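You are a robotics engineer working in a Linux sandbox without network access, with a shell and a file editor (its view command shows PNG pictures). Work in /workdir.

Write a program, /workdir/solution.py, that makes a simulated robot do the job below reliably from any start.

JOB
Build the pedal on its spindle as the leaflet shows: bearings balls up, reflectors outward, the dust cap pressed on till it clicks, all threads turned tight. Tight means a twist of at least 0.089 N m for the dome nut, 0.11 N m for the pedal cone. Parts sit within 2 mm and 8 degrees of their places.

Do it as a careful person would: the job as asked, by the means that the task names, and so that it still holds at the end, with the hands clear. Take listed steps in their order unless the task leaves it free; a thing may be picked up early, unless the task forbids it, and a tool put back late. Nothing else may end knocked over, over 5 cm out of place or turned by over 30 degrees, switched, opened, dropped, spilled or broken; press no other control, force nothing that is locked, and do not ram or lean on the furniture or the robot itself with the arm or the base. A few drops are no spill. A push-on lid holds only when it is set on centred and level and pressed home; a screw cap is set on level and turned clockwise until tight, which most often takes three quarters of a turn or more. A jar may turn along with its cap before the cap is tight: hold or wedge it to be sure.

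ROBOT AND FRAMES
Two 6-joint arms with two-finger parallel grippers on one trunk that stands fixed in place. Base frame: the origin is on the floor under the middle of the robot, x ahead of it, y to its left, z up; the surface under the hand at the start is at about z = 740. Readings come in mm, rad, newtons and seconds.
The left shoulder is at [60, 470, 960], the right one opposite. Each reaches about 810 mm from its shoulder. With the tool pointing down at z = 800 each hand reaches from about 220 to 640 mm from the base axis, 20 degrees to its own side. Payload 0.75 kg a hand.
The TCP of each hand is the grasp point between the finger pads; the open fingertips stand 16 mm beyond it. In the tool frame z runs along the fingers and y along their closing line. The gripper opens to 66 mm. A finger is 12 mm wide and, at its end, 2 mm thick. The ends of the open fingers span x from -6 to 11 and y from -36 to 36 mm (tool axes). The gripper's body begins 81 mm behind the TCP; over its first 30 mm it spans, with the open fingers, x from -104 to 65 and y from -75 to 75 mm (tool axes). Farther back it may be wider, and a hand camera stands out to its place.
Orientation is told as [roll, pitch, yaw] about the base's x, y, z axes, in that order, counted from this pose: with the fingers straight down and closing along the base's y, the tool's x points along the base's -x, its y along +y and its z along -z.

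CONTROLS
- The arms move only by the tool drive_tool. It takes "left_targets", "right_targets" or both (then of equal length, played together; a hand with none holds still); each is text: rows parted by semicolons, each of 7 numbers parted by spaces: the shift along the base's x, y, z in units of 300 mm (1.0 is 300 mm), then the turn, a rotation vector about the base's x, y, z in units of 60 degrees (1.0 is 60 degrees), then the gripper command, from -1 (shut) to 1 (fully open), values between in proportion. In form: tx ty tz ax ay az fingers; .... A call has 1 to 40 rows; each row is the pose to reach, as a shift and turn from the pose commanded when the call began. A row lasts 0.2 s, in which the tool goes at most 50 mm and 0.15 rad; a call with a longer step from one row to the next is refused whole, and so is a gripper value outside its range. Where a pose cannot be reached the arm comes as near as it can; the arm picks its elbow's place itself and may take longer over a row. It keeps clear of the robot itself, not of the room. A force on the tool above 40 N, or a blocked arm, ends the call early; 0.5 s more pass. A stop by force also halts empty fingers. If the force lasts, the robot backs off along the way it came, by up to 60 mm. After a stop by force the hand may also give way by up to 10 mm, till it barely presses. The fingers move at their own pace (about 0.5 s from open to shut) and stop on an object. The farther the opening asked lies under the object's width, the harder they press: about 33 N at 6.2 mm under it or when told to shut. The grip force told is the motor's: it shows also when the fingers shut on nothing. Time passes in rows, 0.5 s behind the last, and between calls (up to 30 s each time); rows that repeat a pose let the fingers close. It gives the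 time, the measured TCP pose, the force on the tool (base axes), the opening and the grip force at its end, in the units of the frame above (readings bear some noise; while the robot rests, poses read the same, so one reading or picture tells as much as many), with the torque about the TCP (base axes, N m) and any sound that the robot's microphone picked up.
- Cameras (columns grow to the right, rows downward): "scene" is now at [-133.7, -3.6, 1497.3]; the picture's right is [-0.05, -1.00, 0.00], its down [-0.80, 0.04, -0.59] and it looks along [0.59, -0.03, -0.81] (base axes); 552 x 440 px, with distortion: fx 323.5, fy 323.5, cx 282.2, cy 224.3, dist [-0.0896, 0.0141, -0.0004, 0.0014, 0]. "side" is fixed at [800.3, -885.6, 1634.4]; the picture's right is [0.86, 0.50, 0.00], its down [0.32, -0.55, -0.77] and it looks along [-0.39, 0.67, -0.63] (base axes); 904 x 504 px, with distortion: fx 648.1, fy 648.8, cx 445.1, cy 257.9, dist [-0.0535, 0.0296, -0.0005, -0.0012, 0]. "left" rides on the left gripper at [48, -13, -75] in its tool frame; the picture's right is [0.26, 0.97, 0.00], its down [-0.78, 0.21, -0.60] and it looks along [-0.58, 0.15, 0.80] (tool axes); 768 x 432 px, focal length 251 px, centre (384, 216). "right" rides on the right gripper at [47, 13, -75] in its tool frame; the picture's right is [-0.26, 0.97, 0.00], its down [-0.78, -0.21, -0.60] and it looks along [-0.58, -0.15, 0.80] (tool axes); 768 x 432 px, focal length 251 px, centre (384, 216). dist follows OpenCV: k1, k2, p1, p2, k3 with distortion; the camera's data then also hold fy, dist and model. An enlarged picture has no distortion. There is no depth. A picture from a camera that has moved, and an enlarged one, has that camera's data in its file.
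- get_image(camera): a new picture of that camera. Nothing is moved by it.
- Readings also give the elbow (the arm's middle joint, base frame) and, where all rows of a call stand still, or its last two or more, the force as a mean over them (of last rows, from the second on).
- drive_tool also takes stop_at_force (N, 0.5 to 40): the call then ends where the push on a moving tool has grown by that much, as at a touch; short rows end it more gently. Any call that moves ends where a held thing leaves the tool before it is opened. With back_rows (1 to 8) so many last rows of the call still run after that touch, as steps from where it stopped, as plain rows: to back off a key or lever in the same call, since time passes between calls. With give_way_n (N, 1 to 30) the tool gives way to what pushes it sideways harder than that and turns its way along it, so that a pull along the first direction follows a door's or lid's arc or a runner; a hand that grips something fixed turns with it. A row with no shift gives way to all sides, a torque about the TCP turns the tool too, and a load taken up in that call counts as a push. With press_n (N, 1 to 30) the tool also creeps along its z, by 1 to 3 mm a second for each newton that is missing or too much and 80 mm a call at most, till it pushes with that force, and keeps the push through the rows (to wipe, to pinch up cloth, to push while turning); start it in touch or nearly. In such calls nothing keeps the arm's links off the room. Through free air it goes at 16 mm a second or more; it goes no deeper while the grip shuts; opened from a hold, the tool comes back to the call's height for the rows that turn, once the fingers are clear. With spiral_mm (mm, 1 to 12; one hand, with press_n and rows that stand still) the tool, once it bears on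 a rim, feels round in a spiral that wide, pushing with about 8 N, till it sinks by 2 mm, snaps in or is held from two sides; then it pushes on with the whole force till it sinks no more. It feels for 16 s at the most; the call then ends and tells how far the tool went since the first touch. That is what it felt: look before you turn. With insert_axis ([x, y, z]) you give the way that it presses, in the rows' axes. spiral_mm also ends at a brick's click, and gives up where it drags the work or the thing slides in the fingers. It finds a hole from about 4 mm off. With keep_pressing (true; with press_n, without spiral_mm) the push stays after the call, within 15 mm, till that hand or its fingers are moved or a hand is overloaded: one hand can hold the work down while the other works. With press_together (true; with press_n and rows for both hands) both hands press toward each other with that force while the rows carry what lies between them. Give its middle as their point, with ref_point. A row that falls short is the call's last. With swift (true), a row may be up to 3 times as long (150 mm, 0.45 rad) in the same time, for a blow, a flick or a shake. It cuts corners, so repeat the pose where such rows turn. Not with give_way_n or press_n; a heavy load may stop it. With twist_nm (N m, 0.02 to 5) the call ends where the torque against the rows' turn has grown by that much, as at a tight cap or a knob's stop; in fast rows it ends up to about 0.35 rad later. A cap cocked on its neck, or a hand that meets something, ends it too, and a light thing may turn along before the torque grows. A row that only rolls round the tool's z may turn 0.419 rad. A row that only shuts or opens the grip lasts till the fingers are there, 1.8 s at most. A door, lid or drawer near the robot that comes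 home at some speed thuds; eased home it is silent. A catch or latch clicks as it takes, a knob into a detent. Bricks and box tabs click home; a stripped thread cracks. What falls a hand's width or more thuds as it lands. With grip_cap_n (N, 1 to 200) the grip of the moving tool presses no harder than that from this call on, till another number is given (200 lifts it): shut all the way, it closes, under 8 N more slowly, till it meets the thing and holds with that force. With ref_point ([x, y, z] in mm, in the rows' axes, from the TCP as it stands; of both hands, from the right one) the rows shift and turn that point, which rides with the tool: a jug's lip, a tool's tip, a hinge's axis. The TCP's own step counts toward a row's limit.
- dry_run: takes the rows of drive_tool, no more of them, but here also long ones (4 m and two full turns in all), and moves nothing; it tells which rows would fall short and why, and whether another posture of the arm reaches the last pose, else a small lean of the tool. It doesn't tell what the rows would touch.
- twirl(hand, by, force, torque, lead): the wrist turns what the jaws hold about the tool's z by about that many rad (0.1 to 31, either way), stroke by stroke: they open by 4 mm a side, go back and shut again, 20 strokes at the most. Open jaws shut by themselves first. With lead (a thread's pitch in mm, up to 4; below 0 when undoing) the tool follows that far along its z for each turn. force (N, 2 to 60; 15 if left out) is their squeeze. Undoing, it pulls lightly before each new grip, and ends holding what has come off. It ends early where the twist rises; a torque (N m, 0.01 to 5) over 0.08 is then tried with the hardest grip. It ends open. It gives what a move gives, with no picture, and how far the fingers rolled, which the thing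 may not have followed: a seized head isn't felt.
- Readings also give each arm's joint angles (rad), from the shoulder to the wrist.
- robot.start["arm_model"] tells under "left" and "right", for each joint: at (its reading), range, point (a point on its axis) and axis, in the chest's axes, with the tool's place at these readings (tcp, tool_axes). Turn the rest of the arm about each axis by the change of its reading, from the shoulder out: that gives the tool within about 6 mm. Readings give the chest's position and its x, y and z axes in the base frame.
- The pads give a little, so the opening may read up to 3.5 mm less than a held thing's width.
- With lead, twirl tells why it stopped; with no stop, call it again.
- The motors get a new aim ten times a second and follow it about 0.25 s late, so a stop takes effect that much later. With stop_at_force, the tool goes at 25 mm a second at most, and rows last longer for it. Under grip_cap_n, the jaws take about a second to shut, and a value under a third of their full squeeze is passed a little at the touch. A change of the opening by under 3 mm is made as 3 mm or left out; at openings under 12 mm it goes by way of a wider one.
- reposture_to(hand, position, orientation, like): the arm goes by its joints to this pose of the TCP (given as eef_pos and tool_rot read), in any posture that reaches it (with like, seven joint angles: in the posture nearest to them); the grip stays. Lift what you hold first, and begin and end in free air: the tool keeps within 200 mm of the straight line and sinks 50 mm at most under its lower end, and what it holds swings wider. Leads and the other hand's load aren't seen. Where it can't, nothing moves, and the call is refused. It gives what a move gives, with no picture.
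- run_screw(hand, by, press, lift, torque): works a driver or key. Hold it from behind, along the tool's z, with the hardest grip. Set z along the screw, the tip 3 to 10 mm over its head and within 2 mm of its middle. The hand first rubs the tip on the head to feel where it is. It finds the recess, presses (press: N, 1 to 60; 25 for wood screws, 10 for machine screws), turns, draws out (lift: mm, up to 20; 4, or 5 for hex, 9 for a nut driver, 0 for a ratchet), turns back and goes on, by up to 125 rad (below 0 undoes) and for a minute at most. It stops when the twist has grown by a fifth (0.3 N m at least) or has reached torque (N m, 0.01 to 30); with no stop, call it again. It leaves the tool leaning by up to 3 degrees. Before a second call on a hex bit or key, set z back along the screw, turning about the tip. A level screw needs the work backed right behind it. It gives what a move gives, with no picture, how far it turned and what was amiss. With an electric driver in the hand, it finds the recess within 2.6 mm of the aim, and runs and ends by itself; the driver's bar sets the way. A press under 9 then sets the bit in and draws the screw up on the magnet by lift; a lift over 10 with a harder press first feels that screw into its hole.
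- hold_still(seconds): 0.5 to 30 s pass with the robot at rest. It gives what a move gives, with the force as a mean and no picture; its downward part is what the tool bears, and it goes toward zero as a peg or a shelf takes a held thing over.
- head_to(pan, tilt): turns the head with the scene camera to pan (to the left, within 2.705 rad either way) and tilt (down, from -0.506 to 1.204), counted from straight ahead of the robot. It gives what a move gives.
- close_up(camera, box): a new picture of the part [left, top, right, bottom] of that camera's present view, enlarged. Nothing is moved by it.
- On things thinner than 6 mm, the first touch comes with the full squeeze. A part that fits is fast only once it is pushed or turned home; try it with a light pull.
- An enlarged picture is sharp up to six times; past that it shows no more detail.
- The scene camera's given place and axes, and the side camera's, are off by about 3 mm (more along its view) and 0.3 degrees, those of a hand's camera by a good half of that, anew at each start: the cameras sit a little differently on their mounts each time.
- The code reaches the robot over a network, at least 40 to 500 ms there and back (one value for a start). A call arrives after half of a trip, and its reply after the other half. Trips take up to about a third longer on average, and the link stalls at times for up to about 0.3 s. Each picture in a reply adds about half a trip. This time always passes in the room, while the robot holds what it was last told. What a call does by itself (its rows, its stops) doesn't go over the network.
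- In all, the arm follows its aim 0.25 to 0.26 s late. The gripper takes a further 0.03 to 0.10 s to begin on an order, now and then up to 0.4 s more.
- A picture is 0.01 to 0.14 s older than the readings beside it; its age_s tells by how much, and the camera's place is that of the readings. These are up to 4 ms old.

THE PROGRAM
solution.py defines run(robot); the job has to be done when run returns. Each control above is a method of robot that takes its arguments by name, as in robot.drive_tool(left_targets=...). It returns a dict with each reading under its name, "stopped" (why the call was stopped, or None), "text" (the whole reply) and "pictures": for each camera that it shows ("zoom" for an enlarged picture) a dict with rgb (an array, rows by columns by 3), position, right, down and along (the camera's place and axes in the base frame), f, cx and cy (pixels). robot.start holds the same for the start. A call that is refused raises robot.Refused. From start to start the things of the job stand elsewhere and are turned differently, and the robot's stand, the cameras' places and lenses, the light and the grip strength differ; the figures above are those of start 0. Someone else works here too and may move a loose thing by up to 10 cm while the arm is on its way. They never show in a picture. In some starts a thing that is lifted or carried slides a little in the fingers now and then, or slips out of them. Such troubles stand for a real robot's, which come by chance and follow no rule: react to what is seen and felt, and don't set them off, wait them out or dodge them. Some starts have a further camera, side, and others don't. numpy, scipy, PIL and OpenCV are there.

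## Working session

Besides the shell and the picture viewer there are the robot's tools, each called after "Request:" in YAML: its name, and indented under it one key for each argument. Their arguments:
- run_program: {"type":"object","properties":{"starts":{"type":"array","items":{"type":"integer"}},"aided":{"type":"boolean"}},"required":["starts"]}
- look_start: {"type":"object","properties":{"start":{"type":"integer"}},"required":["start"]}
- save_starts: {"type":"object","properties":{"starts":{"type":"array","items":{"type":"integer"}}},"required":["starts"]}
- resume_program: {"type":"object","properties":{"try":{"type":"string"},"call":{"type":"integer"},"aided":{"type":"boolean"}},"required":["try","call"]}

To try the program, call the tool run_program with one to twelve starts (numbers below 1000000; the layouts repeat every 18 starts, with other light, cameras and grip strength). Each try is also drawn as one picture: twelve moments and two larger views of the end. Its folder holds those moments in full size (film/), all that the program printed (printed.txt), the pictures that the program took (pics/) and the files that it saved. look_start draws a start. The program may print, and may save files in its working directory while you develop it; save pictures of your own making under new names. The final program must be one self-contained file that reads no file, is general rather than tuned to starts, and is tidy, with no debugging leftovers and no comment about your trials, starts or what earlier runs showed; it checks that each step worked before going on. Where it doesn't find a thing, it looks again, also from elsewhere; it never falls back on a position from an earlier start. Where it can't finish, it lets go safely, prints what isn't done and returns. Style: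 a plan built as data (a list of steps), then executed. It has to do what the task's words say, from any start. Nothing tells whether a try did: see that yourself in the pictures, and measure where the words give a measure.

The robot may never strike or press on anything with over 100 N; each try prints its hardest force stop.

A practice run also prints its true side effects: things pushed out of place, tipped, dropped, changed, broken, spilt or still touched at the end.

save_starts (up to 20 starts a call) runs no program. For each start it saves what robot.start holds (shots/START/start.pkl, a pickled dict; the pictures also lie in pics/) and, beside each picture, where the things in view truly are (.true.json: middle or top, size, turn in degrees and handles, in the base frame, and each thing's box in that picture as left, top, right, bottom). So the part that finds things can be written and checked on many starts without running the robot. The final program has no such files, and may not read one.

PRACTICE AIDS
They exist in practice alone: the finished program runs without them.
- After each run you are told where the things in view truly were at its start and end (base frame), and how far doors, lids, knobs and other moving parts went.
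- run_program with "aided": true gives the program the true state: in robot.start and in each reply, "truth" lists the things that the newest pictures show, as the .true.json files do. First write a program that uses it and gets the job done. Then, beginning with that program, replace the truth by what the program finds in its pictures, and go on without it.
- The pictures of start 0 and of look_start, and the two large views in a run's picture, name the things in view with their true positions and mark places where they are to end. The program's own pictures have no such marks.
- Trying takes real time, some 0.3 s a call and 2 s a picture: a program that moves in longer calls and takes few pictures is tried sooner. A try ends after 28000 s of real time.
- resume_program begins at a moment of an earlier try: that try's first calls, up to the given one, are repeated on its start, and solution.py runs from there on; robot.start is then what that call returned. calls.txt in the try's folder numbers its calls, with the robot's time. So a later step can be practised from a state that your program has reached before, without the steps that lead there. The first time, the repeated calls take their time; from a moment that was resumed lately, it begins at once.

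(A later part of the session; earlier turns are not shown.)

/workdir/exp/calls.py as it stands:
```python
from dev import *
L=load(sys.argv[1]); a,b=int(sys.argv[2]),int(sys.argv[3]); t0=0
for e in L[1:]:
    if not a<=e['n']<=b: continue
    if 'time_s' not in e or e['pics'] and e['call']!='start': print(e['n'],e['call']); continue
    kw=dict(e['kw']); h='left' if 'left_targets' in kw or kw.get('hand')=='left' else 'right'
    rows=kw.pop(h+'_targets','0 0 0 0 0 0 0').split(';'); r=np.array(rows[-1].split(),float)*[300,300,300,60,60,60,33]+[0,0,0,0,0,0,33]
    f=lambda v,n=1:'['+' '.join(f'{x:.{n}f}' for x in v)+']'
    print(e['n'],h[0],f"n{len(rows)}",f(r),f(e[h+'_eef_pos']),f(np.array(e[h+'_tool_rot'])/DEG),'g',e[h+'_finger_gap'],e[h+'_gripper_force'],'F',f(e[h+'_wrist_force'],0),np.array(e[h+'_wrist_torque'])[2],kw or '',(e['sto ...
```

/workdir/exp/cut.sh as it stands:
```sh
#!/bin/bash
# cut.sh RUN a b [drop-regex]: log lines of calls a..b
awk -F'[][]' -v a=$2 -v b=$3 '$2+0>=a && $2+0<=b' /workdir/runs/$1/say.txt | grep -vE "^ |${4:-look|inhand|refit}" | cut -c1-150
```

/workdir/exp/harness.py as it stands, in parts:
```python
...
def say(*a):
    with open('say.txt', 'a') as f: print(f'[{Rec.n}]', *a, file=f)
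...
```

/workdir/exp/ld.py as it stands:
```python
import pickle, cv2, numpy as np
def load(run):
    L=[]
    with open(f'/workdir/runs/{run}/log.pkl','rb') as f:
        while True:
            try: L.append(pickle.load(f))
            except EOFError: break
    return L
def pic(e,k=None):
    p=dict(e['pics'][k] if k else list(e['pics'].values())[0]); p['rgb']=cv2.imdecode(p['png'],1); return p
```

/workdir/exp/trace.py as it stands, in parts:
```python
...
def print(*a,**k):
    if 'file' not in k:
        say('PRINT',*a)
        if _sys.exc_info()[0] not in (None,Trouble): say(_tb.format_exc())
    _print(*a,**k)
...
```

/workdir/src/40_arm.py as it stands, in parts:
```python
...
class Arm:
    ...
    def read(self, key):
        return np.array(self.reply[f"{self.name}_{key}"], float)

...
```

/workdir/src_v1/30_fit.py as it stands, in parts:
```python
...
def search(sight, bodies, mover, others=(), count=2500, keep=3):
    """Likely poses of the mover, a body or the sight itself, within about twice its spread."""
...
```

```bash
cd /workdir && exp/cut.sh 041_start66 176 250 'bands|look|settle' | cut -c1-190 | head -70; ls runs/041_start66/ov | awk -F_ '$1>=205 && $1<=245' | tr '\n' ' '
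```

```text
[177]   inhand seal 0.66 [0.2 0.0 -0.3 0.1 2.6 -0.0] at [5.5 0.0 12.6]
[177]   >> off seat [-0.8 0.3 81.1 -2.1 0.6 -0.2] gates [94.7, 79.7] TRUE [0 1 117] tilt 2 yaw 0
[187]   inhand seal 0.66 [0.1 0.0 -0.1 0.0 0.4 -0.0] at [5.6 0.0 12.4]
[187]   >> off seat [-0.0 0.2 82.8 0.3 -0.3 0.0] gates [94.7, 79.7] TRUE [1 1 119] tilt 0 yaw 0
[194]   inhand seal 0.64 [0.1 0.0 -0.1 -0.1 0.3 0.0] at [5.6 0.1 12.5]
[194]   >> off seat [-0.1 0.0 82.9 0.3 -0.3 0.0] gates [94.7, 79.7] TRUE [1 1 119] tilt 0 yaw 0
[199]   inhand seal 0.64 [0.1 0.0 -0.1 -0.1 0.4 0.0] at [5.6 0.1 12.5]
[199]   >> off seat [-0.0 0.9 83.5 0.7 -0.4 0.2] gates [94.7, 79.7] TRUE [1 2 119] tilt 1 yaw 0
[203]   inhand seal 0.59 [0.1 -0.0 -0.4 0.7 6.7 -0.1] at [5.6 0.0 12.2]
[203]   >> off seat [-0.3 -0.0 78.4 -6.2 1.6 -0.2] gates [94.7, 79.7] TRUE [1 1 114] tilt 7 yaw 0
[204]   glide [1.1 -0.7 1.8 0.3 -0.2 -0.2] F [-2 -3 -11] 23.0
[220]   inhand seal 0.64 [0.1 0.0 -0.1 0.1 0.7 -0.0] at [5.7 0.0 12.0]
[220]   >> off seat [0.6 -1.8 84.3 -7.0 1.0 -1.2] gates [94.7, 79.7] TRUE [1 -1 120] tilt 7 yaw -1
[226]   ! drive_tool stopped in row 2 (right hand): the held thing left the tool; the commanded pose is now the measured one
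[226] TROUBLE stopped in row 2 (right hand): the held thing left the tool; the commanded pose is now the measured one
[226] PRINT fit the seal: stopped in row 2 (right hand): the held thing left the tool; the commanded pose is now the measured one
[226] RECOVER 1 TRUE [0 -1 116] tilt 24 yaw 5
[227]   fingers 32.0 -> 32.0 0.0N [-0.6 0.7 0.5 0.2 0.3 0.2]
[228]   glide [0.1 1.5 -1.0 0.1 -0.1 0.1] F [6 11 -6] 32.0
[229]   travel [300 -480 1010] miss [-3 -6 -2 -0 -1 -1] cpu 0.0
[235] TRACK [-14 15 16] [0 0 0] [0 0 0] jig at [284 17] -111 [([284.0, 16.0], -111.0)] [0.29, 0.5, 0.23, 0.69, 0.63, 0.57]
[237]   match seal 0.27 [362 20 740] tilt 0
[238]   match seal 0.25 [362 20 740] tilt 0
[239]   match seal 0.27 [362 20 740] tilt 0
[240]   match seal 0.26 [362 20 740] tilt 0
[241]   match seal 0.28 [362 20 740] tilt 0
[242]   match seal 0.25 [362 20 740] tilt 0
[243]   match seal 0.00 [674 -81 740] tilt 0
[244]   match seal 0.09 [390 205 749] tilt 0
[245]   match seal 0.16 [566 -418 740] tilt 0
[246]   match seal 0.16 [407 383 745] tilt 23
[247]   match seal 0.13 [565 -420 740] tilt 0
[248]   match seal 0.15 [406 383 745] tilt 23
[250]   travel [271 -44 942] miss [-0 0 -1 -0 0 0] cpu 0.0
0220_h.jpg 0220_w.jpg 0237_msea.jpg 0238_msea.jpg 0239_msea.jpg 0240_msea.jpg 0241_msea.jpg 0242_msea.jpg 0243_msea.jpg 0244_msea.jpg 0245_msea.jpg 
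```

```bash
cd /workdir/exp && python calls.py 041_start66 200 229 | cut -c1-200; cat > t4.py <<'E'
import sys,pickle,numpy as np
from ld import load
L=load(sys.argv[1]); a,b=map(int,sys.argv[2:4])
for e in L:
    if a<=e['n']<=b and 'right_joint angles' in e: print(e['n'],e[sys.argv[4]+'_joint angles'])
E
python t4.py 041_start66 200 229 right
```

```text
200 r n4 [-0.2 -3.7 -21.4 -2.0 1.2 -0.2 15.0] [300.0 -2.1 868.4] [-1.4 -45.1 64.8] g 23.0 24.0 F [-5 -12 12] -0.05  
201 r n4 [1.6 -1.1 -2.5 -0.3 -0.1 -0.1 15.0] [299.2 -1.7 867.7] [-1.7 -45.2 65.4] g 23.0 23.4 F [-8 -13 12] -0.03  
202 get_image
203 close_up
204 r n3 [2.3 6.6 39.3 3.1 -1.9 0.4 15.0] [298.1 -0.9 872.0] [-1.6 -44.8 65.5] g 23.0 23.4 F [-2 -3 -11] 0.04  
205 r n2 [24.7 -33.9 -17.6 -0.9 -5.6 -7.2 15.0] [299.0 -0.7 873.1] [-1.9 -44.9 65.6] g 23.0 23.6 F [1 4 -6] -0.09  
206 r n1 [-4.9 7.4 5.2 3.2 0.2 1.9 15.0] [300.0 -1.3 873.5] [-1.9 -44.9 65.5] g 23.0 24.1 F [1 5 -6] -0.01  
207 r n1 [-0.1 -3.2 -2.4 -0.4 0.1 -0.3 15.0] [299.4 -0.7 873.6] [-1.8 -45.3 65.4] g 23.0 23.6 F [4 10 -8] -0.06  
208 r n1 [1.5 -2.6 -0.8 -0.6 -0.2 -0.6 15.0] [297.4 -1.0 874.5] [-1.9 -45.1 65.3] g 23.0 24.2 F [2 12 -9] 0.03  
209 r n2 [-25.9 15.3 -20.3 2.2 5.5 6.4 15.0] [297.6 -0.9 874.8] [-2.0 -45.2 65.4] g 23.0 23.2 F [4 14 -5] -0.06  
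210 r n1 [-0.4 -0.2 -2.2 -0.2 0.5 0.2 15.0] [298.7 -1.5 875.3] [-1.9 -45.6 65.3] g 23.0 24.3 F [6 14 -5] -0.02  
211 r n1 [0.3 -0.4 -1.9 -0.2 -0.4 -0.2 15.0] [297.1 -0.9 874.6] [-2.1 -45.5 65.8] g 23.0 24.0 F [2 5 -5] 0.1  
212 r n1 [-0.3 -0.1 -1.0 -0.1 0.1 0.2 15.0] [297.2 -0.9 874.6] [-2.1 -45.5 65.7] g 23.0 23.7 F [1 4 -6] 0.07  
213 r n1 [-0.3 -0.2 -1.5 -0.1 0.3 0.1 15.0] [296.9 -1.1 874.3] [-2.1 -45.4 65.7] g 23.0 23.9 F [1 3 -5] 0.05  
214 r n1 [-0.1 -0.3 -1.4 -0.1 0.1 -0.0 15.0] [297.7 -1.6 874.1] [-2.0 -45.4 65.6] g 23.0 23.3 F [2 3 -3] 0.01  
215 r n1 [0.3 -0.5 -1.3 -0.2 -0.5 -0.3 15.0] [298.4 -2.1 874.2] [-2.0 -45.4 65.6] g 23.0 23.7 F [0 4 -0] -0.11  
216 r n1 [0.7 -0.6 -1.5 -0.1 0.0 -0.7 15.0] [296.7 -1.0 874.1] [-1.6 -45.3 64.9] g 23.0 23.8 F [-0 0 -3] 0.08  
217 r n1 [-21.4 2.2 -7.4 -0.8 5.2 4.4 15.0] [296.3 -0.8 874.3] [-2.0 -45.3 65.3] g 23.0 24.0 F [-0 1 -2] 0.08  
218 r n1 [-14.1 -7.2 -12.5 -3.5 3.9 2.0 15.0] [296.5 -0.7 874.6] [-2.1 -45.3 65.3] g 23.0 23.7 F [1 11 -0] -0.15  
219 get_image
220 close_up
221 r n1 [-8.2 -4.3 -6.9 -1.8 1.9 0.9 15.0] [295.3 -4.6 874.3] [-1.5 -44.4 65.2] g 23.0 24.2 F [6 8 -2] 0.0  
222 r n3 [64.3 -7.4 19.8 1.8 -15.4 -11.7 15.0] [295.1 -4.7 874.2] [-1.5 -44.3 65.1] g 23.0 23.7 F [4 8 -1] -0.05  
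223 r n1 [-4.5 5.4 2.3 1.5 0.7 1.3 15.0] [295.0 -4.3 874.1] [-1.6 -44.3 65.4] g 23.0 23.1 F [5 10 -1] 0.04  
224 r n1 [4.6 -5.6 -2.3 -1.6 -0.7 -1.3 15.0] [293.9 -4.3 874.3] [-1.9 -44.2 65.1] g 23.0 23.0 F [5 12 -2] 0.08  
225 r n2 [-24.5 18.0 3.8 4.4 5.1 6.1 15.0] [285.0 2.0 873.4] [4.8 -45.0 64.4] g 23.0 24.2 F [5 1 0] -0.2  
226 r n2 [-5.1 -36.0 -33.1 -13.4 3.3 -2.1 15.0] [268.1 -28.8 845.4] [2.6 -31.9 64.8] g 16.0 0.0 F [-3 -5 -1] -0.08  stopped in row 2 (right hand): the held 
227 r n2 [0.0 0.0 0.0 0.0 0.0 0.0 32.0] [267.6 -28.1 845.9] [2.9 -32.0 64.8] g 32.0 0.0 F [1 3 2] 0.11  
228 r n5 [-6.0 -17.7 35.1 0.6 0.0 0.1 32.0] [262.0 -43.7 873.1] [3.0 -31.9 64.7] g 32.0 0.0 F [6 11 -6] -0.1  
229 r n18 [43.8 -428.3 127.1 -19.3 29.0 -64.5 32.0] [305.8 -471.1 1015.4] [2.0 -0.4 -1.3] g 32.0 0.1 F [-9 1 -7] -0.03  
200 [1.096, 0.382, 0.0, 1.95, 0.009, 0.023, -0.035]
201 [1.098, 0.384, 0.0, 1.95, 0.04, 0.019, -0.07]
204 [1.1, 0.374, 0.0, 1.943, 0.063, 0.044, -0.093]
205 [1.1, 0.374, 0.0, 1.941, -0.019, 0.045, -0.014]
206 [1.098, 0.372, 0.0, 1.941, -0.049, 0.045, 0.016]
207 [1.1, 0.372, 0.0, 1.944, -0.068, 0.035, 0.038]
208 [1.107, 0.368, 0.0, 1.946, -0.223, 0.042, 0.199]
209 [1.107, 0.368, 0.0, 1.946, -0.272, 0.042, 0.248]
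210 [1.103, 0.367, 0.0, 1.951, -0.258, 0.03, 0.232]
211 [1.105, 0.367, 0.0, 1.951, -0.232, 0.03, 0.202]
212 [1.105, 0.367, 0.0, 1.951, -0.229, 0.03, 0.199]
213 [1.105, 0.367, 0.0, 1.951, -0.206, 0.031, 0.176]
214 [1.103, 0.367, 0.0, 1.953, -0.157, 0.03, 0.127]
215 [1.101, 0.367, 0.0, 1.953, -0.136, 0.03, 0.105]
216 [1.107, 0.367, 0.0, 1.951, -0.284, 0.033, 0.265]
217 [1.11, 0.367, 0.0, 1.951, -0.38, 0.037, 0.36]
218 [1.11, 0.367, 0.0, 1.951, -0.433, 0.037, 0.41]
221 [1.103, 0.358, 0.0, 1.957, -0.003, 0.052, -0.024]
222 [1.105, 0.358, 0.0, 1.957, -0.079, 0.054, 0.054]
223 [1.105, 0.36, 0.0, 1.955, -0.049, 0.054, 0.023]
224 [1.112, 0.358, 0.0, 1.955, -0.272, 0.059, 0.255]
225 [1.082, 0.367, 0.0, 1.953, 1.232, 0.12, -1.262]
226 [1.107, 0.365, 0.0, 1.955, 0.22, 0.276, -0.234]
227 [1.107, 0.365, 0.0, 1.955, 0.239, 0.274, -0.253]
228 [1.1, 0.264, 0.0, 1.998, 0.211, 0.332, -0.227]
229 [-0.033, -0.367, 0.0, 2.093, 0.037, 1.41, -0.017]
```

```bash
cd /workdir/exp && cat > g1.py <<'E'
"gate statistics: for each step of each run, the dips and how they ended"
import sys,re,glob,collections
for d in sorted(sum([glob.glob(f'/workdir/runs/{a}*') for a in sys.argv[2:]],[])):
    T=open(d+'/say.txt').read().split('\n'); step=None; o=[]
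    for l in T:
        if m:=re.search(r'===== (\d+)',l): step=int(m[1])
        if step==int(sys.argv[1]) and (m:=re.search(r'off seat \[(\S+) (\S+) (\S+) (\S+) (\S+) .*gates \[(.*?)\] TRUE \[\S+ \S+ (\S+)\] tilt (\d+)',l)):
            g=float(m[6].split(',')[-1]); z=float(m[3])-g
            if z<0.8: o.append(f'({m[1]},{m[2]}){z:.1f}/{m[7]}t{m[8]}')
    print(d[-11:],*o)
E
python g1.py 2 039 041; python g1.py 3 041
```

```text
/039_start1 (-0.3,-0.3)-2.4/114t1 (-0.2,-1.1)-3.7/113t23 (-0.1,-0.5)-25.8/91t12
039_start11 (0.4,-0.2)-3.2/114t1
039_start13 (0.2,0.3)-2.4/114t1
/039_start2 (-0.3,-0.2)-3.3/114t0
/039_start3 (0.3,0.3)-2.7/114t0 (0.3,-0.1)-1.7/115t4 (0.4,0.2)-1.5/116t3
/039_start4 (-0.6,0.0)-3.3/113t1
/039_start5 (-0.2,0.2)-3.6/113t1
/039_start7 (-0.3,-0.6)-4.2/113t1
041_start54 (-0.2,-0.1)-6.3/109t1
041_start56 (0.0,-0.1)-4.0/111t1
041_start60 (0.0,0.6)-1.2/114t1 (-0.3,0.2)-4.8/111t1
041_start62 (-0.3,-0.6)-3.8/112t1
041_start63 (-0.4,-0.6)-4.6/111t1
041_start64 (0.3,0.3)-1.6/114t6
041_start66 (-0.3,-0.0)-1.0/114t1 (-0.0,0.5)-0.6/115t2 (-0.0,0.6)-1.5/114t9 (-0.3,-0.0)-1.3/114t7
041_start67 (-0.5,-0.3)-4.0/111t1
041_start68 (-0.6,-0.3)-5.3/110t1
041_start69 (0.7,0.0)-1.3/114t1 (0.7,0.0)-1.4/114t2
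041_start70 (-0.4,-0.3)-5.4/110t1
041_start71 (-0.2,-0.6)-3.7/111t1
041_start54 (0.2,0.7)-2.5/115t2 (0.8,1.6)-3.6/117t9 (0.7,1.3)-2.4/117t4
041_start56 (-0.5,-0.4)-1.7/116t1
041_start60 (-0.2,0.5)-2.2/115t1 (0.2,0.2)-1.8/116t6 (1.1,1.5)0.2/118t1 (0.6,1.1)-2.2/116t7 (0.4,0.6)0.5/118t1
041_start62 (0.3,0.4)-3.2/114t2 (0.4,0.2)-9.9/108t2 (0.4,0.2)-11.3/107t2 (0.2,0.1)-11.2/107t1 (0.1,0.0)-9.2/109t1 (0.4,0.3)-9.9/108t1 (0.3,0.3)-9.3/109t1
041_start63 (-0.6,0.2)-1.8/115t1 (0.4,-0.1)-2.2/115t2 (-0.2,0.6)-1.8/116t1 (0.2,0.3)-2.3/115t0 (0.0,0.3)-3.4/114t1 (0.5,0.7)-4.2/114t1
041_start64 (-0.3,0.2)-2.0/115t1 (0.2,0.4)-2.9/114t1 (1.3,1.8)-7.1/114t2 (0.9,1.0)-6.1/114t3
041_start66
041_start67 (0.1,0.3)-3.1/114t2 (0.8,1.0)-5.8/114t5 (1.6,2.6)0.3/120t3 (1.1,1.3)-1.2/119t7
041_start68 (-0.4,-0.5)-1.6/115t1 (-0.1,-0.7)-1.5/116t1 (-0.3,-0.4)-1.7/115t1 (0.1,-0.8)-1.3/116t2
041_start69 (0.1,-0.2)-1.5/116t1 (0.5,0.2)-1.3/116t2 (0.2,-0.0)-1.3/116t1 (-0.7,1.0)-1.1/116t2
041_start70 (0.2,0.1)-2.0/115t1 (-0.0,-0.3)-2.0/115t0 (-0.4,-0.3)-1.9/116t1 (0.6,-0.2)-2.2/115t0
041_start71 (0.3,0.5)-1.8/115t1 (-0.0,-0.7)-1.6/116t1
```

```bash
cd /workdir && for r in 64 69; do echo == $r; awk '/===== 2 /,/===== 3 /' runs/041_start$r/say.txt | grep -vE 'bands|look|settle|refit|inhand' | cut -c1-150 | sed -n '7,60p'; done
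```

```text
== 64
[128]   glide [-1.1 -1.1 -0.4 -0.2 0.2 -0.3] F [-0 0 -7] 23.2
[130]   travel [328 -8 906] miss [-1 -1 -1 -0 -0 0] cpu 0.0
[132]   >> off seat [0.5 0.6 117.4 0.3 0.1 -0.3] gates [94.7, 79.7] TRUE [1 1 153] tilt 1 yaw 0
[133]   glide [-0.3 0.0 0.6 0.0 0.1 0.3] F [1 3 4] 23.2
[135]   >> off seat [0.0 0.9 97.5 0.3 -0.3 -0.2] gates [94.7, 79.7] TRUE [0 1 133] tilt 1 yaw 0
[139]   >> off seat [-0.5 0.1 89.9 -0.4 -0.7 -0.4] gates [94.7, 79.7] TRUE [0 0 125] tilt 1 yaw 0
[140]   glide [0.5 0.1 -2.6 -0.2 0.1 -0.2] F [-0 1 8] 23.2
[145]   >> off seat [0.4 0.7 82.9 0.6 0.2 0.1] gates [94.7, 79.7] TRUE [1 1 118] tilt 1 yaw 1
[149]   >> off seat [0.3 0.3 78.1 -2.5 4.4 0.1] gates [94.7, 79.7] TRUE [0 0 114] tilt 6 yaw 1
[150]   glide [1.1 1.2 3.8 0.3 -0.5 0.1] F [1 1 -10] 23.2
[151]   fingers 32.0 -> 31.9 0.2N [-0.3 0.1 -0.1 0.1 0.2 0.0]
[152]   travel [332 -6 900] miss [-1 1 3 0 -0 0] cpu 0.0
[154]   glide [0.7 -0.1 -0.1 0.1 -0.3 0.0] F [2 3 6] 28.1
[158]   fingers 13.5 -> 14.1 0.1N [0.1 0.3 -0.3 0.1 0.1 0.0]
[159]   glide [0.7 -1.2 -2.3 -0.4 0.2 0.1] F [2 3 10] 14.1 push 0 z 115.2
[160]   glide [1.0 -0.9 -0.6 -0.3 0.1 0.0] F [1 5 7] 14.1 push 1 z 106.8
[161]   glide [1.0 -0.8 -0.9 -0.4 0.2 0.1] F [1 5 8] 14.1 push 1 z 98.7
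[162]   glide [0.2 -1.3 -2.0 -0.4 0.2 0.1] F [-5 -6 6] 14.1 push 2 z 91.8
[163]   glide [0.8 -0.1 0.7 0.0 0.0 0.0] F [-2 -1 7] 14.1 push 3 z 82.1
[164]   glide [0.7 -0.2 -0.7 -0.0 -0.2 -0.1] F [1 5 8] 14.4 push 2 z 73.7
[165]   glide [0.8 -0.3 -0.1 -0.0 -0.1 -0.0] F [2 5 8] 14.4 push 2 z 64.9
[166]   glide [0.7 -0.2 -0.3 -0.0 -0.1 -0.0] F [2 5 8] 14.4 push 2 z 56.2
[167]   glide [1.3 1.0 -0.7 0.0 -0.2 0.0] F [-6 -9 6] 14.1 push 2 z 47.9
[168]   glide [0.6 0.1 0.3 -0.0 -0.0 0.1] F [-9 -15 6] 14.1 push 2 z 38.6
[169]   glide [0.2 -0.3 -1.5 -0.1 0.0 -0.1] F [-1 1 17] 14.1 push 7 z 38.3
[169]   NOTE pushed [0.2 -0.3 -0.5 -0.1 0.0 -0.1] [-1 1 17]
[170]   glide [-0.2 -0.6 -0.6 -0.0 -0.0 -0.0] F [-1 -1 -8] 33.8
[171]   glide [-0.3 -0.4 -0.9 -0.0 -0.0 0.0] F [-1 -1 -7] 33.8
[173]   SEATED 1.0 from 3 seal 0.76 [0.1 0.2 1.0 -0.0 -0.3 0.0] TRUE [0 0 36] tilt 0 yaw 3
[174]   travel [300 -480 1010] miss [0 0 -0 -0 0 -0] cpu 0.1
[175] ===== 3 fit the inner bearing real 269 cpu 27
== 69
[31]   glide [-1.4 0.3 -0.1 -0.1 0.3 -0.1] F [-1 1 -8] 22.6
[33]   travel [346 147 907] miss [1 2 0 0 -0 -0] cpu 0.0
[35]   >> off seat [2.4 -2.2 118.5 -0.2 -2.8 0.1] gates [94.7, 79.7] TRUE [2 -3 154] tilt 4 yaw -142
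[36]   glide [1.3 0.6 1.4 -0.2 -0.1 0.1] F [-2 0 3] 22.6
[42]   >> off seat [0.1 -1.0 97.5 -0.2 -0.3 -0.1] gates [94.7, 79.7] TRUE [0 -2 133] tilt 1 yaw -142
[46]   >> off seat [-0.2 0.6 90.8 0.9 -0.2 -0.2] gates [94.7, 79.7] TRUE [-1 0 127] tilt 1 yaw -142
[47]   glide [-0.7 -0.3 -3.2 -0.1 0.2 -0.1] F [-2 0 11] 22.6
[57]   >> off seat [0.9 -0.8 83.3 -0.6 -0.1 0.4] gates [94.7, 79.7] TRUE [1 -1 119] tilt 1 yaw -141
[60]   >> off seat [0.6 -0.6 83.1 -0.4 -0.0 0.0] gates [94.7, 79.7] TRUE [0 -1 119] tilt 1 yaw -142
[64]   >> off seat [0.7 0.0 78.4 0.0 0.5 -0.8] gates [94.7, 79.7] TRUE [0 -1 114] tilt 1 yaw -142
[65]   glide [0.4 -0.3 2.8 -0.4 -0.4 -0.2] F [2 -4 -10] 22.6
[75]   >> off seat [0.6 -0.4 82.8 -0.1 0.4 -0.1] gates [94.7, 79.7] TRUE [0 -1 119] tilt 1 yaw -142
[79]   >> off seat [0.4 -0.6 83.1 0.0 0.2 -0.2] gates [94.7, 79.7] TRUE [0 -1 119] tilt 1 yaw -142
[83]   >> off seat [0.7 0.0 78.3 1.3 1.1 -0.5] gates [94.7, 79.7] TRUE [0 -1 114] tilt 2 yaw -142
[84]   glide [0.8 -0.1 4.3 -0.2 -0.4 0.2] F [1 -1 -12] 22.6
[85]   fingers 32.0 -> 32.8 0.1N [-0.9 -0.5 -0.6 -0.1 0.3 -0.2]
[86]   travel [351 146 899] miss [1 -0 2 -0 -0 -0] cpu 0.0
[88]   glide [-0.1 0.2 2.2 0.0 0.1 -0.0] F [1 -3 4] 27.8
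[91]   fingers 13.5 -> 13.6 0.0N [-0.3 0.2 0.0 0.1 0.0 0.0]
[92]   glide [0.2 -0.4 -2.2 0.1 0.1 -0.1] F [-1 2 7] 13.9 push 0 z 114.3
[93]   glide [-0.4 0.2 -1.7 -0.1 0.0 0.3] F [2 0 10] 13.9 push 1 z 107.0
[94]   glide [-0.2 -0.3 -1.3 0.2 0.1 0.0] F [3 -3 8] 13.9 push 2 z 99.2
[95]   glide [-0.5 0.1 0.0 0.1 0.2 -0.0] F [2 -1 9] 13.9 push 3 z 90.2
[96]   glide [-0.4 -0.3 -0.3 0.1 0.2 0.1] F [1 -2 7] 13.9 push 2 z 81.5
[97]   glide [-0.4 -0.1 -0.5 0.1 0.2 -0.0] F [2 -2 8] 13.9 push 2 z 73.0
[98]   glide [-0.3 -0.1 -1.6 0.2 0.2 0.0] F [2 -0 9] 13.9 push 2 z 65.5
[99]   glide [-0.1 -0.4 -0.4 0.0 0.1 0.1] F [-1 2 6] 13.9 push 3 z 56.9
[100]   glide [-0.2 -0.4 0.2 0.2 0.2 0.0] F [3 -3 8] 13.9 push 3 z 47.7
[101]   glide [-0.9 0.6 -0.6 -0.1 0.2 0.0] F [-8 11 7] 14.2 push 2 z 39.3
[102]   glide [-0.7 0.5 -1.3 0.2 0.0 0.1] F [1 -4 11] 14.2 push 2 z 38.2
[103]   glide [-0.0 -0.1 -0.2 0.1 0.4 0.3] F [4 -2 17] 13.6 push 11 z 37.0
[103]   NOTE pushed [-0.0 -0.1 0.8 0.1 0.4 0.3] [4 -2 17]
[104]   glide [-2.1 2.6 -2.8 0.3 0.3 0.1] F [4 -5 -8] 33.6
[105]   glide [-1.3 1.7 -1.7 0.4 0.3 0.1] F [0 -1 -7] 33.6
[107]   SEATED 0.3 from 3 seal 0.84 [-0.4 0.2 -0.1 -0.1 -0.8 0.0] TRUE [-1 0 36] tilt 0 yaw -143
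[108]   travel [300 480 1010] miss [-1 2 -1 0 0 0] cpu 0.1
[109] ===== 3 fit the inner bearing real 254 cpu 23
```

```bash
cd /workdir && awk '/===== 3 /,/===== 4 /' runs/041_start70/say.txt | grep -vE 'bands|look|settle|refit|inhand|PRINT' | cut -c1-150 | sed -n '7,110p'
```

```text
[115]   glide [-1.8 0.8 0.0 0.1 0.3 0.2] F [-0 -2 -9] 19.8
[117]   travel [315 -24 904] miss [-0 4 3 1 -0 0] cpu 0.0
[119]   >> off seat [-0.9 -3.0 111.0 -0.6 -0.1 0.1] gates [92.1, 77.1] TRUE [-1 -3 151] tilt 0 yaw 60
[120]   glide [-2.1 -1.2 -1.3 -0.2 0.2 0.2] F [2 4 5] 19.8
[124]   >> off seat [-0.1 0.5 96.9 0.3 -0.2 -0.3] gates [92.1, 77.1] TRUE [0 0 137] tilt 1 yaw 60
[127]   >> off seat [0.2 0.3 94.2 0.1 -0.3 -0.2] gates [92.1, 77.1] TRUE [1 0 135] tilt 0 yaw 60
[130]   >> off seat [0.4 -0.1 87.1 -0.3 0.2 -0.3] gates [92.1, 77.1] TRUE [1 0 127] tilt 0 yaw 60
[131]   glide [-0.6 -0.8 -2.6 -0.1 0.2 0.1] F [11 16 -0] 19.8
[138]   >> off seat [0.6 1.0 80.1 0.3 0.2 -0.1] gates [92.1, 77.1] TRUE [1 1 120] tilt 1 yaw 60
[145]   >> off seat [0.6 1.0 80.1 0.3 0.2 -0.1] gates [92.1, 77.1] TRUE [1 1 120] tilt 1 yaw 60
[151]   >> off seat [0.6 1.0 80.1 0.3 0.2 -0.1] gates [92.1, 77.1] TRUE [1 1 120] tilt 1 yaw 60
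[155]   >> off seat [0.2 0.1 75.1 -0.3 0.6 -0.1] gates [92.1, 77.1] TRUE [0 0 115] tilt 1 yaw 60
[156]   glide [-0.4 -0.0 -3.0 -0.3 0.2 -0.1] F [3 3 -6] 19.8
[172]   >> off seat [0.3 -0.3 80.6 0.1 -0.2 0.1] gates [92.1, 77.1] TRUE [0 -1 121] tilt 0 yaw 60
[175]   >> off seat [0.3 0.2 80.6 0.2 -0.2 0.1] gates [92.1, 77.1] TRUE [0 0 121] tilt 1 yaw 60
[179]   >> off seat [-0.0 -0.3 75.1 -0.1 0.2 0.1] gates [92.1, 77.1] TRUE [0 0 115] tilt 0 yaw 60
[180]   glide [-0.2 0.3 0.8 0.2 -0.3 -0.1] F [-0 -0 -8] 19.8
[186]   >> off seat [0.6 0.5 79.8 -0.0 0.3 0.2] gates [92.1, 77.1] TRUE [1 0 120] tilt 0 yaw 60
[190]   >> off seat [-0.3 0.4 78.6 -0.1 0.3 0.2] gates [92.1, 77.1] TRUE [0 0 119] tilt 0 yaw 60
[194]   >> off seat [-0.4 -0.3 75.2 -0.4 0.6 0.2] gates [92.1, 77.1] TRUE [0 0 116] tilt 1 yaw 60
[195]   glide [0.2 0.4 1.4 0.3 -0.3 -0.1] F [0 -0 -7] 19.8
[200]   >> off seat [0.9 0.7 79.9 0.2 -0.2 0.0] gates [92.1, 77.1] TRUE [1 1 120] tilt 1 yaw 60
[205]   >> off seat [0.7 -0.0 79.7 0.4 -0.3 0.0] gates [92.1, 77.1] TRUE [1 0 120] tilt 1 yaw 60
[209]   >> off seat [0.6 -0.2 74.9 0.3 0.0 -0.0] gates [92.1, 77.1] TRUE [1 0 115] tilt 0 yaw 60
[210]   glide [-0.7 -0.1 -7.4 -0.6 0.3 0.2] F [4 5 16] 19.8 push 2 z 106.0
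[211]   glide [0.2 0.2 -1.7 0.1 -0.1 -0.1] F [6 9 -5] 19.8
[213]   >> off seat [0.8 0.5 82.2 0.6 3.1 -0.1] gates [92.1, 77.1] TRUE [1 0 123] tilt 5 yaw 61
[214]   glide [-0.3 0.2 -3.2 -0.4 0.2 0.1] F [10 15 2] 19.8 push 2 z 107.6
[215]   glide [-0.7 -0.2 -8.4 -0.6 0.4 -0.2] F [-5 -10 14] 19.6 push 2 z 104.9
[216]   glide [-0.2 0.1 -2.4 0.0 0.0 -0.1] F [6 11 -4] 19.6
[218]   >> off seat [0.8 0.4 81.8 0.2 0.1 0.3] gates [92.1, 77.1] TRUE [1 0 123] tilt 2 yaw 62
[219]   glide [-0.7 -0.1 -2.0 -0.2 0.0 -0.2] F [5 7 14] 19.6 push 2 z 104.3
[220]   glide [-0.8 -0.5 -9.6 -0.5 0.2 0.1] F [1 -0 17] 19.6 push 2 z 102.9
[221]   glide [0.2 0.3 0.6 0.0 -0.1 -0.0] F [-0 -1 -8] 16.9
[223] TROUBLE the bearing left the fingers
[223] RECOVER 1 TRUE [4 -312 20] tilt 0 yaw 51
[224]   fingers 28.9 -> 29.1 0.1N [-0.1 0.1 -0.0 0.0 -0.0 -0.0]
[225]   glide [-0.2 1.1 -0.1 0.0 0.0 -0.1] F [-0 -0 -8] 29.1
[226]   travel [300 -480 1010] miss [-0 -0 0 -0 0 -0] cpu 0.0
[230] TRACK [0 0 0] [0 0 0] [0 0 0] jig at [310 -25] -143 [([307.0, -27.0], -143.0)] [0.58, 0.54, 0.62]
[232]   travel [314 -24 908] miss [-0 2 4 0 -0 -0] cpu 0.0
[234]   SEATED 73.4 from 92 bearing 0.77 [0.2 -0.1 73.4 1.9 -4.7 -0.0] TRUE [0 0 114] tilt 6 yaw 63
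[235]   travel [313 -24 898] miss [-1 -1 -2 -0 -0 0] cpu 0.0
[237]   glide [-0.4 -0.3 -1.5 0.1 0.2 -0.1] F [0 0 4] 26.0
[240]   fingers 13.0 -> 12.9 0.0N [-0.2 -0.4 -0.3 -0.1 0.1 -0.0]
[241]   glide [-0.3 -0.6 -4.2 -0.2 0.0 -0.1] F [2 2 8] 13.3 push 0 z 117.0
[242]   glide [-0.9 -0.9 -7.2 -0.4 0.2 -0.1] F [4 6 20] 13.1 push 3 z 115.2
[243]   glide [-1.0 -0.7 -8.5 -0.6 0.4 -0.1] F [4 6 23] 13.1 push 7 z 114.7
[244]   glide [-0.7 -0.7 -7.5 -0.9 0.5 -0.1] F [4 4 24] 13.1 push 12 z 113.2
[245]   glide [-0.3 -0.4 -6.5 -0.5 0.3 -0.1] F [-5 -8 21] 13.1 push 17 z 110.7
[246]   glide [-0.2 0.0 -4.7 -0.5 0.4 0.3] F [-1 -0 26] 13.1 push 21 z 106.4
[247]   glide [-0.4 0.0 -5.5 -0.5 0.3 0.3] F [-3 -6 24] 13.1 push 24 z 105.2
[248]   glide [-0.4 -0.1 -3.7 -0.4 0.4 0.0] F [-3 -7 23] 13.1 push 27 z 104.9
[248]   NOTE pushed [-0.5 -0.1 -62.4 -0.4 0.4 0.0] [-3 -7 23]
[249]   glide [-0.5 -0.4 -1.6 0.1 -0.1 -0.0] F [0 0 -8] 33.1
[250]   glide [-0.2 -0.4 -2.0 0.0 0.0 0.1] F [0 0 -7] 33.1
[252]   SEATED inf from 3 bearing 0.77 [0.0 0.0 0.0 0.0 0.0 0.0] TRUE [0 -1 102] tilt 1 yaw 64
[252] TROUBLE the bearing is not in its seat
[252] RECOVER 2 TRUE [0 -1 102] tilt 1 yaw 64
[253]   fingers 33.0 -> 33.1 0.0N [-0.1 0.0 0.1 0.0 -0.0 -0.0]
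[254]   travel [300 -480 1010] miss [-1 0 -1 0 0 0] cpu 0.0
[258] TRACK [0 0 0] [0 0 0] [0 0 0] jig at [310 -25] -143 [([307.0, -27.0], -143.0)] [0.59, 0.54, 0.64]
[260]   travel [314 -24 908] miss [1 2 3 0 -0 0] cpu 0.0
[262]   SEATED 62.9 from 92 bearing 0.75 [0.1 -0.2 62.9 0.6 -4.1 0.0] TRUE [0 -1 102] tilt 1 yaw 64
[262] PLAN bearing: right w20.9 pitch0 pick lean4 az67 put lean0 az67 at [310 -25 777] final=True cost 1.4 cpu 0.5
[263]   travel [305 -23 919] miss [-1 -2 -3 -0 0 -0] cpu 0.0
[266]   glide [-0.3 0.1 -1.3 -0.3 0.2 0.1] F [2 3 5] 29.1
[269]   glide [0.3 1.0 0.9 0.3 -0.0 0.1] F [-2 -2 4] 29.1
[274]   fingers 11.9 -> 19.0 30.0N [0.4 -0.1 0.0 -0.0 -0.1 -0.0]
[275]   ! drive_tool stopped in row 9 (right hand): the held thing left the tool; the commanded pose is now the measured one
[275]   glide [0.8 -0.5 85.5 0.1 -0.3 0.1] F [4 5 2] 12.3
[275] TROUBLE stopped in row 9 (right hand): the held thing left the tool; the commanded pose is now the measured one
[275] RECOVER 3 TRUE [0 0 102] tilt 1 yaw 64
[276]   fingers 28.9 -> 29.3 0.1N [0.6 -0.6 0.1 -0.0 -0.3 -0.0]
[277]   glide [0.2 2.1 3.2 0.3 0.0 -0.0] F [0 -1 -8] 29.3
[278]   travel [300 -480 1010] miss [-0 0 1 0 -0 -0] cpu 0.0
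[282] TRACK [-2 -3 1] [0 0 0] [0 0 0] jig at [308 -27] -142 [([305.0, -30.0], -142.0)] [0.59, 0.54, 0.64]
[284]   travel [309 -24 908] miss [-0 2 2 0 0 0] cpu 0.0
[286]   SEATED 59.1 from 92 bearing 0.79 [0.5 0.6 59.0 4.9 -5.7 0.1] TRUE [0 0 102] tilt 1 yaw 64
[287]   glide [-0.1 -0.5 -1.7 -0.1 0.0 0.1] F [1 2 6] 26.2
[290]   fingers 13.0 -> 13.3 0.1N [0.2 -0.5 -0.2 -0.3 -0.0 -0.1]
[291]   glide [-0.6 -0.7 -5.4 -0.2 0.1 -0.2] F [4 6 18] 13.3 push 0 z 104.7
[292]   glide [-1.2 -1.0 -8.4 -0.3 0.5 -0.1] F [3 3 21] 13.3 push 3 z 104.1
[293]   glide [-0.9 -1.0 -6.9 -0.7 0.3 -0.1] F [1 4 22] 13.3 push 8 z 101.9
[294]   glide [-0.7 -1.0 -7.7 -0.6 0.6 -0.1] F [-1 -4 21] 13.3 push 13 z 100.6
[295]   glide [-0.8 -1.3 -4.6 -0.5 0.3 -0.1] F [-1 0 24] 13.3 push 18 z 96.2
[296]   glide [-0.3 -0.5 -4.9 -0.6 0.4 0.3] F [-4 -6 23] 13.3 push 21 z 92.2
[297]   glide [-0.6 -0.4 -0.9 -0.2 0.2 -0.2] F [-5 -8 22] 13.3 push 24 z 85.9
[298]   glide [-0.4 -0.4 -2.1 -0.4 0.3 -0.1] F [5 8 27] 13.3 push 24 z 81.1
[299]   glide [-0.5 -0.6 0.0 -0.3 -0.0 -0.0] F [3 6 25] 13.3 push 25 z 75.3
[300]   glide [-0.1 -0.6 -2.3 -0.5 0.3 0.1] F [5 9 27] 13.3 push 25 z 71.4
[301]   glide [-0.2 -0.4 -3.3 -0.4 0.3 0.1] F [-4 -7 25] 13.3 push 26 z 69.8
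[302]   glide [-0.1 -0.5 -2.9 -0.4 0.3 0.1] F [-1 -1 26] 13.3 push 27 z 68.7
[303]   glide [-0.1 -0.3 -1.2 -0.2 0.1 0.1] F [-5 -7 23] 13.3 push 27 z 65.9
[304]   glide [-0.0 -0.7 0.7 -0.2 0.1 0.1] F [4 8 25] 13.3 push 27 z 61.2
[305]   glide [-0.0 -0.5 -0.2 -0.6 0.3 0.1] F [-2 -3 25] 13.3 push 26 z 56.6
[306]   glide [-0.2 -0.6 -2.8 -0.5 0.1 -0.2] F [-5 -7 25] 13.3 push 26 z 54.4
[307]   glide [-0.3 -0.4 -2.6 -0.3 0.2 -0.2] F [-4 -7 26] 13.3 push 27 z 53.1
[308]   glide [-0.2 -0.5 -2.5 -0.2 0.2 0.2] F [0 -0 26] 13.3 push 27 z 51.6
[309]   glide [-0.1 -0.6 2.4 -0.2 -0.0 0.3] F [2 6 25] 13.3 push 27 z 45.2
[310]   glide [0.2 -0.8 -1.0 -0.4 0.3 -0.1] F [6 8 28] 13.3 push 25 z 42.6
[311]   glide [0.2 -0.7 -0.9 -0.2 0.2 -0.2] F [-5 -6 24] 13.3 push 27 z 42.5
[311]   NOTE pushed [0.2 -0.7 0.1 -0.2 0.2 -0.2] [-5 -6 24]
[312]   glide [-0.6 -0.3 -1.0 0.2 -0.0 0.0] F [0 2 -7] 33.2
```

```bash
cd /workdir/exp && for s in 4 5 10 15; do echo step $s; python g1.py $s 041; done; python st.py 041 | grep start
```

```text
step 4
041_start54 (-0.3,0.6)-4.0/83t1
041_start56 (-0.1,0.7)-4.1/83t0
041_start60 (-0.6,0.5)-3.9/83t0
041_start62 (0.0,0.7)-4.2/83t1
041_start63 (-0.7,0.5)-3.5/83t0
041_start64 (-0.3,0.4)-4.1/83t1
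041_start66
041_start67 (0.2,0.5)-3.9/83t0
041_start68 (-0.7,0.3)-3.8/83t1
041_start69 (0.1,0.5)-4.1/83t1
041_start70 (-0.4,0.3)-4.0/83t0
041_start71 (0.0,0.7)-3.7/83t1
step 5
041_start54 (-0.3,0.1)-4.7/142t1
041_start56 (-0.0,0.7)-3.4/143t1
041_start60 (-0.3,0.9)-7.0/140t1
041_start62 (-0.6,0.5)-6.1/141t0
041_start63 (-0.9,0.4)-5.6/141t1
041_start64 (-0.0,0.9)-5.9/141t0
041_start66
041_start67 (0.0,0.1)-4.8/142t1
041_start68 (-0.5,0.8)-5.6/141t1
041_start69 (-0.1,1.0)-4.6/142t2
041_start70 (-0.3,0.5)-4.8/142t1
041_start71 (-0.9,0.8)-5.3/141t1
step 10
041_start54 (-0.4,0.8)0.0/126t1 (-0.0,-0.5)0.6/127t1 (1.1,-0.9)0.0/126t1 (-1.1,-0.2)-4.6/122t8
041_start56 (-0.7,0.2)-3.6/123t0
041_start60 (0.2,-1.2)-3.2/123t6
041_start62 (-0.9,0.9)0.5/127t1 (-0.7,0.4)-4.3/122t1
041_start63 (0.0,-0.5)-5.3/121t0
041_start64 (-0.3,-1.0)-4.0/122t7
041_start66
041_start67 (0.4,1.2)-0.2/126t0 (-0.5,0.3)-0.9/125t2 (-0.3,0.6)-3.5/122t1
041_start68 (-0.3,1.1)-0.3/126t0 (0.3,0.2)-7.2/119t0
041_start69
041_start70 (-0.3,0.0)-4.0/122t0
041_start71 (0.5,0.3)0.6/127t0 (-0.3,0.5)0.2/126t0 (-0.0,0.3)-6.8/120t0
step 15
041_start54
041_start56
041_start60
041_start62
041_start63
041_start64
041_start66
041_start67
041_start68
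041_start69
041_start70
041_start71
041_start54 L0 1349 14 21 55 86 82 69 52 45 40 51 101 32 39 154 288 63 112 45 BUILT
041_start56 L2 1398 16 59 45 90 79 52 54 113 41 71 65 43 37 198 160 59 161 55 BUILT
041_start60 L6 1261 14 41 104 98 70 82 38 38 55 37 55 49 37 131 168 46 147 51 BUILT
041_start62 L8 1249 12 54 53 97 57 62 35 49 39 67 56 39 42 150 203 65 122 47 BUILT
041_start63 L9 1163 16 30 47 130 61 52 42 41 34 42 60 43 38 156 160 44 121 46 BUILT
041_start64 L10 1666 13 99 63 105 83 59 72 119 43 59 72 55 42 200 330 62 144 46 BUILT
041_start66 L12 840 14 75 751 
041_start67 L13 1712 13 73 59 84 87 72 54 55 41 39 63 33 39 201 405 54 294 46 BUILT
041_start68 L14 1539 13 93 48 111 90 65 48 133 41 48 47 51 751 
041_start69 L15 1190 13 1 95 119 117 105 46 113 53 528 
041_start70 L16 1473 14 21 66 216 74 52 50 54 44 41 59 44 35 154 310 57 133 49 BUILT
041_start71 L17 1351 15 121 48 82 93 44 84 68 48 46 49 45 32 154 161 48 155 58 BUILT
```

```bash
cd /workdir && awk '/===== 12 /,/===== 13 /' runs/041_start68/say.txt | grep -vE 'bands|look|settle|PRINT' | cut -c1-150 | sed -n '1,70p'
```

```text
[788] ===== 12 fit the second washer real 1044 cpu 67
[788] PLAN washer: right w15.9 pitch0 pick lean0 az14 put lean0 az56 at [335 -51 854] final=True cost 0.1 cpu 0.1
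[790]   travel [497 -263 837] miss [-1 1 1 0 -0 0] cpu 0.0
[792]   refit washer 0.90 [-0.0 0.0 0.2 0.0 -0.0 0.0]
[793]   glide [0.6 -0.1 0.3 0.0 0.1 0.0] F [4 3 6] 24.3
[795]   refit washer 0.90 [-0.4 -0.1 0.4 0.0 -0.0 0.0]
[796]   glide [0.2 0.7 -0.2 -0.1 0.2 -0.1] F [4 3 4] 24.3
[798]   refit washer 0.88 [-0.3 -0.0 0.2 0.0 0.0 -0.0]
[800]   fingers 6.9 -> 15.1 23.5N [0.4 -0.2 -0.2 -0.1 -0.1 0.1]
[801]   glide [0.2 -0.7 1.8 -0.1 -0.2 -0.1] F [-3 -2 -9] 15.1
[802]   inhand washer 0.79 [-0.3 0.0 0.3 0.1 0.4 -0.0] at [3.9 0.0 14.1]
[803]   travel [337 -48 899] miss [-0 2 0 0 -0 0] cpu 0.0
[805]   inhand washer 0.74 [-0.2 0.1 0.4 0.5 -0.2 -0.0] at [3.7 0.1 14.4]
[805]   refit outer plate 0.64 [0.3 0.2 0.0 0.0 0.0 -2.1]
[805]   >> off seat [1.1 -3.0 30.7 -0.3 0.2 2.0] gates [8.6] TRUE [-17 -28 145] tilt 0 yaw -90
[806]   glide [-0.4 -1.0 1.2 0.4 -0.3 -0.1] F [3 3 5] 15.1
[818]   inhand washer 0.76 [-0.3 0.1 0.4 0.1 -0.3 -0.0] at [3.7 0.1 14.5]
[818]   refit outer plate 0.65 [-0.0 0.3 -0.0 0.0 -0.0 -1.5]
[818]   >> off seat [0.1 0.6 11.2 0.5 0.1 -0.7] gates [8.6] TRUE [-18 -24 125] tilt 1 yaw -92
[821]   inhand washer 0.77 [-0.3 0.0 0.4 0.6 -0.1 -0.0] at [3.7 0.1 14.5]
[821]   refit outer plate 0.68 [0.0 0.3 -0.0 0.0 0.0 -1.7]
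[821]   >> off seat [0.2 0.8 11.3 0.5 0.0 -0.1] gates [8.6] TRUE [-18 -24 125] tilt 1 yaw -92
[825]   inhand washer 0.23 [0.8 -0.1 0.2 0.3 0.5 0.0] at [4.8 -0.1 14.3]
[825]   inhand washer 0.31 [5.7 -0.1 0.6 -3.1 -0.8 -0.0] at [9.6 -0.1 14.7]
[825] TROUBLE the washer does not sit right in the fingers
[825] RECOVER 1 TRUE [-18 -24 121] tilt 41 yaw -92
[826]   fingers 23.9 -> 24.0 0.1N [-0.2 -0.2 -0.3 -0.0 0.0 -0.0]
[827]   glide [-0.1 1.2 -1.2 -0.4 -0.0 0.2] F [-2 -2 -9] 24.0
[828]   travel [300 -480 1010] miss [0 1 0 0 0 -0] cpu 0.0
[834] TRACK [0 0 0] [0 0 0] [0 0 0] jig at [353 -25] 56 [([349.0, -27.0], 56.0)] [0.13, 0.18, 0.17, 0.37, 0.58, 0.58]
[836]   travel [337 -48 902] miss [1 3 3 0 -0 0] cpu 0.0
[838]   refit washer 0.33 [-0.2 -0.3 -1.3 0.8 -0.7 -0.0]
[838]   refit washer 0.35 [-0.3 -0.5 -2.3 9.9 -8.1 -0.0]
[838]   refit washer 0.26 [-0.7 -0.6 -3.1 15.1 -13.1 -0.1]
[838]   refit washer 0.24 [-0.8 0.7 -1.2 -14.8 0.7 0.0]
[838]   SEATED inf from 9 washer 0.88 [0.0 0.0 0.0 0.0 0.0 0.0] TRUE [-18 -24 121] tilt 52 yaw -90
[839]   travel [300 -480 1010] miss [-0 1 -2 0 0 -0] cpu 0.0
[841]   match washer 0.14 [283 -180 739] tilt 36
[842]   match washer 0.17 [290 -322 740] tilt 0
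[843]   match washer 0.08 [239 -15 738] tilt 5
[844]   match washer 0.34 [693 -132 738] tilt 26
[845]   match washer 0.31 [692 -130 738] tilt 26
[846]   match washer 0.00 [437 -31 740] tilt 0
[847]   match washer 0.16 [233 -336 740] tilt 0
[848]   match washer 0.14 [346 -372 740] tilt 0
[849]   match washer 0.00 [217 581 740] tilt 0
[850]   match washer 0.22 [660 227 740] tilt 19
[852]   travel [322 -59 941] miss [-0 1 -1 -0 0 -0] cpu 0.0
[854]   match washer 0.25 [278 -86 740] tilt 0
[855]   travel [300 -480 1010] miss [-0 -0 -2 -0 0 0] cpu 0.0
[858]   travel [291 -15 942] miss [-0 0 2 -0 -0 -0] cpu 0.0
[860]   match washer 0.25 [248 -47 739] tilt 25
[861]   travel [452 -10 942] miss [1 -1 -2 0 0 0] cpu 0.0
[863]   match washer 0.00 [367 54 740] tilt 0
[864]   travel [300 480 1010] miss [-1 0 -2 -0 0 -0] cpu 0.0
[867]   travel [280 -171 941] miss [1 1 -0 0 0 -0] cpu 0.0
[869]   match washer 0.26 [245 -164 740] tilt 0
[870]   travel [426 -164 941] miss [-2 -3 2 -0 0 0] cpu 0.0
[872]   match washer 0.20 [313 -172 740] tilt 0
[873]   travel [300 -480 1010] miss [-1 0 -0 0 -0 -0] cpu 0.0
[876]   travel [287 145 942] miss [-1 -1 0 -0 0 -0] cpu 0.0
[878]   match washer 0.26 [248 68 738] tilt 27
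[879]   travel [445 145 942] miss [-1 -1 1 -0 0 0] cpu 0.0
[881]   match washer 0.10 [383 172 749] tilt 0
[882]   travel [300 480 1010] miss [-4 1 -3 0 0 -0] cpu 0.0
[885]   travel [280 -331 941] miss [0 -2 0 -0 0 0] cpu 0.0
[887]   match washer 0.24 [306 -396 740] tilt 0
[888]   travel [579 -150 941] miss [-0 1 -1 0 -0 -0] cpu 0.0
[890]   match washer 0.19 [450 -55 747] tilt 70
[891]   travel [426 -324 941] miss [0 0 -0 0 -0 -0] cpu 0.0
```

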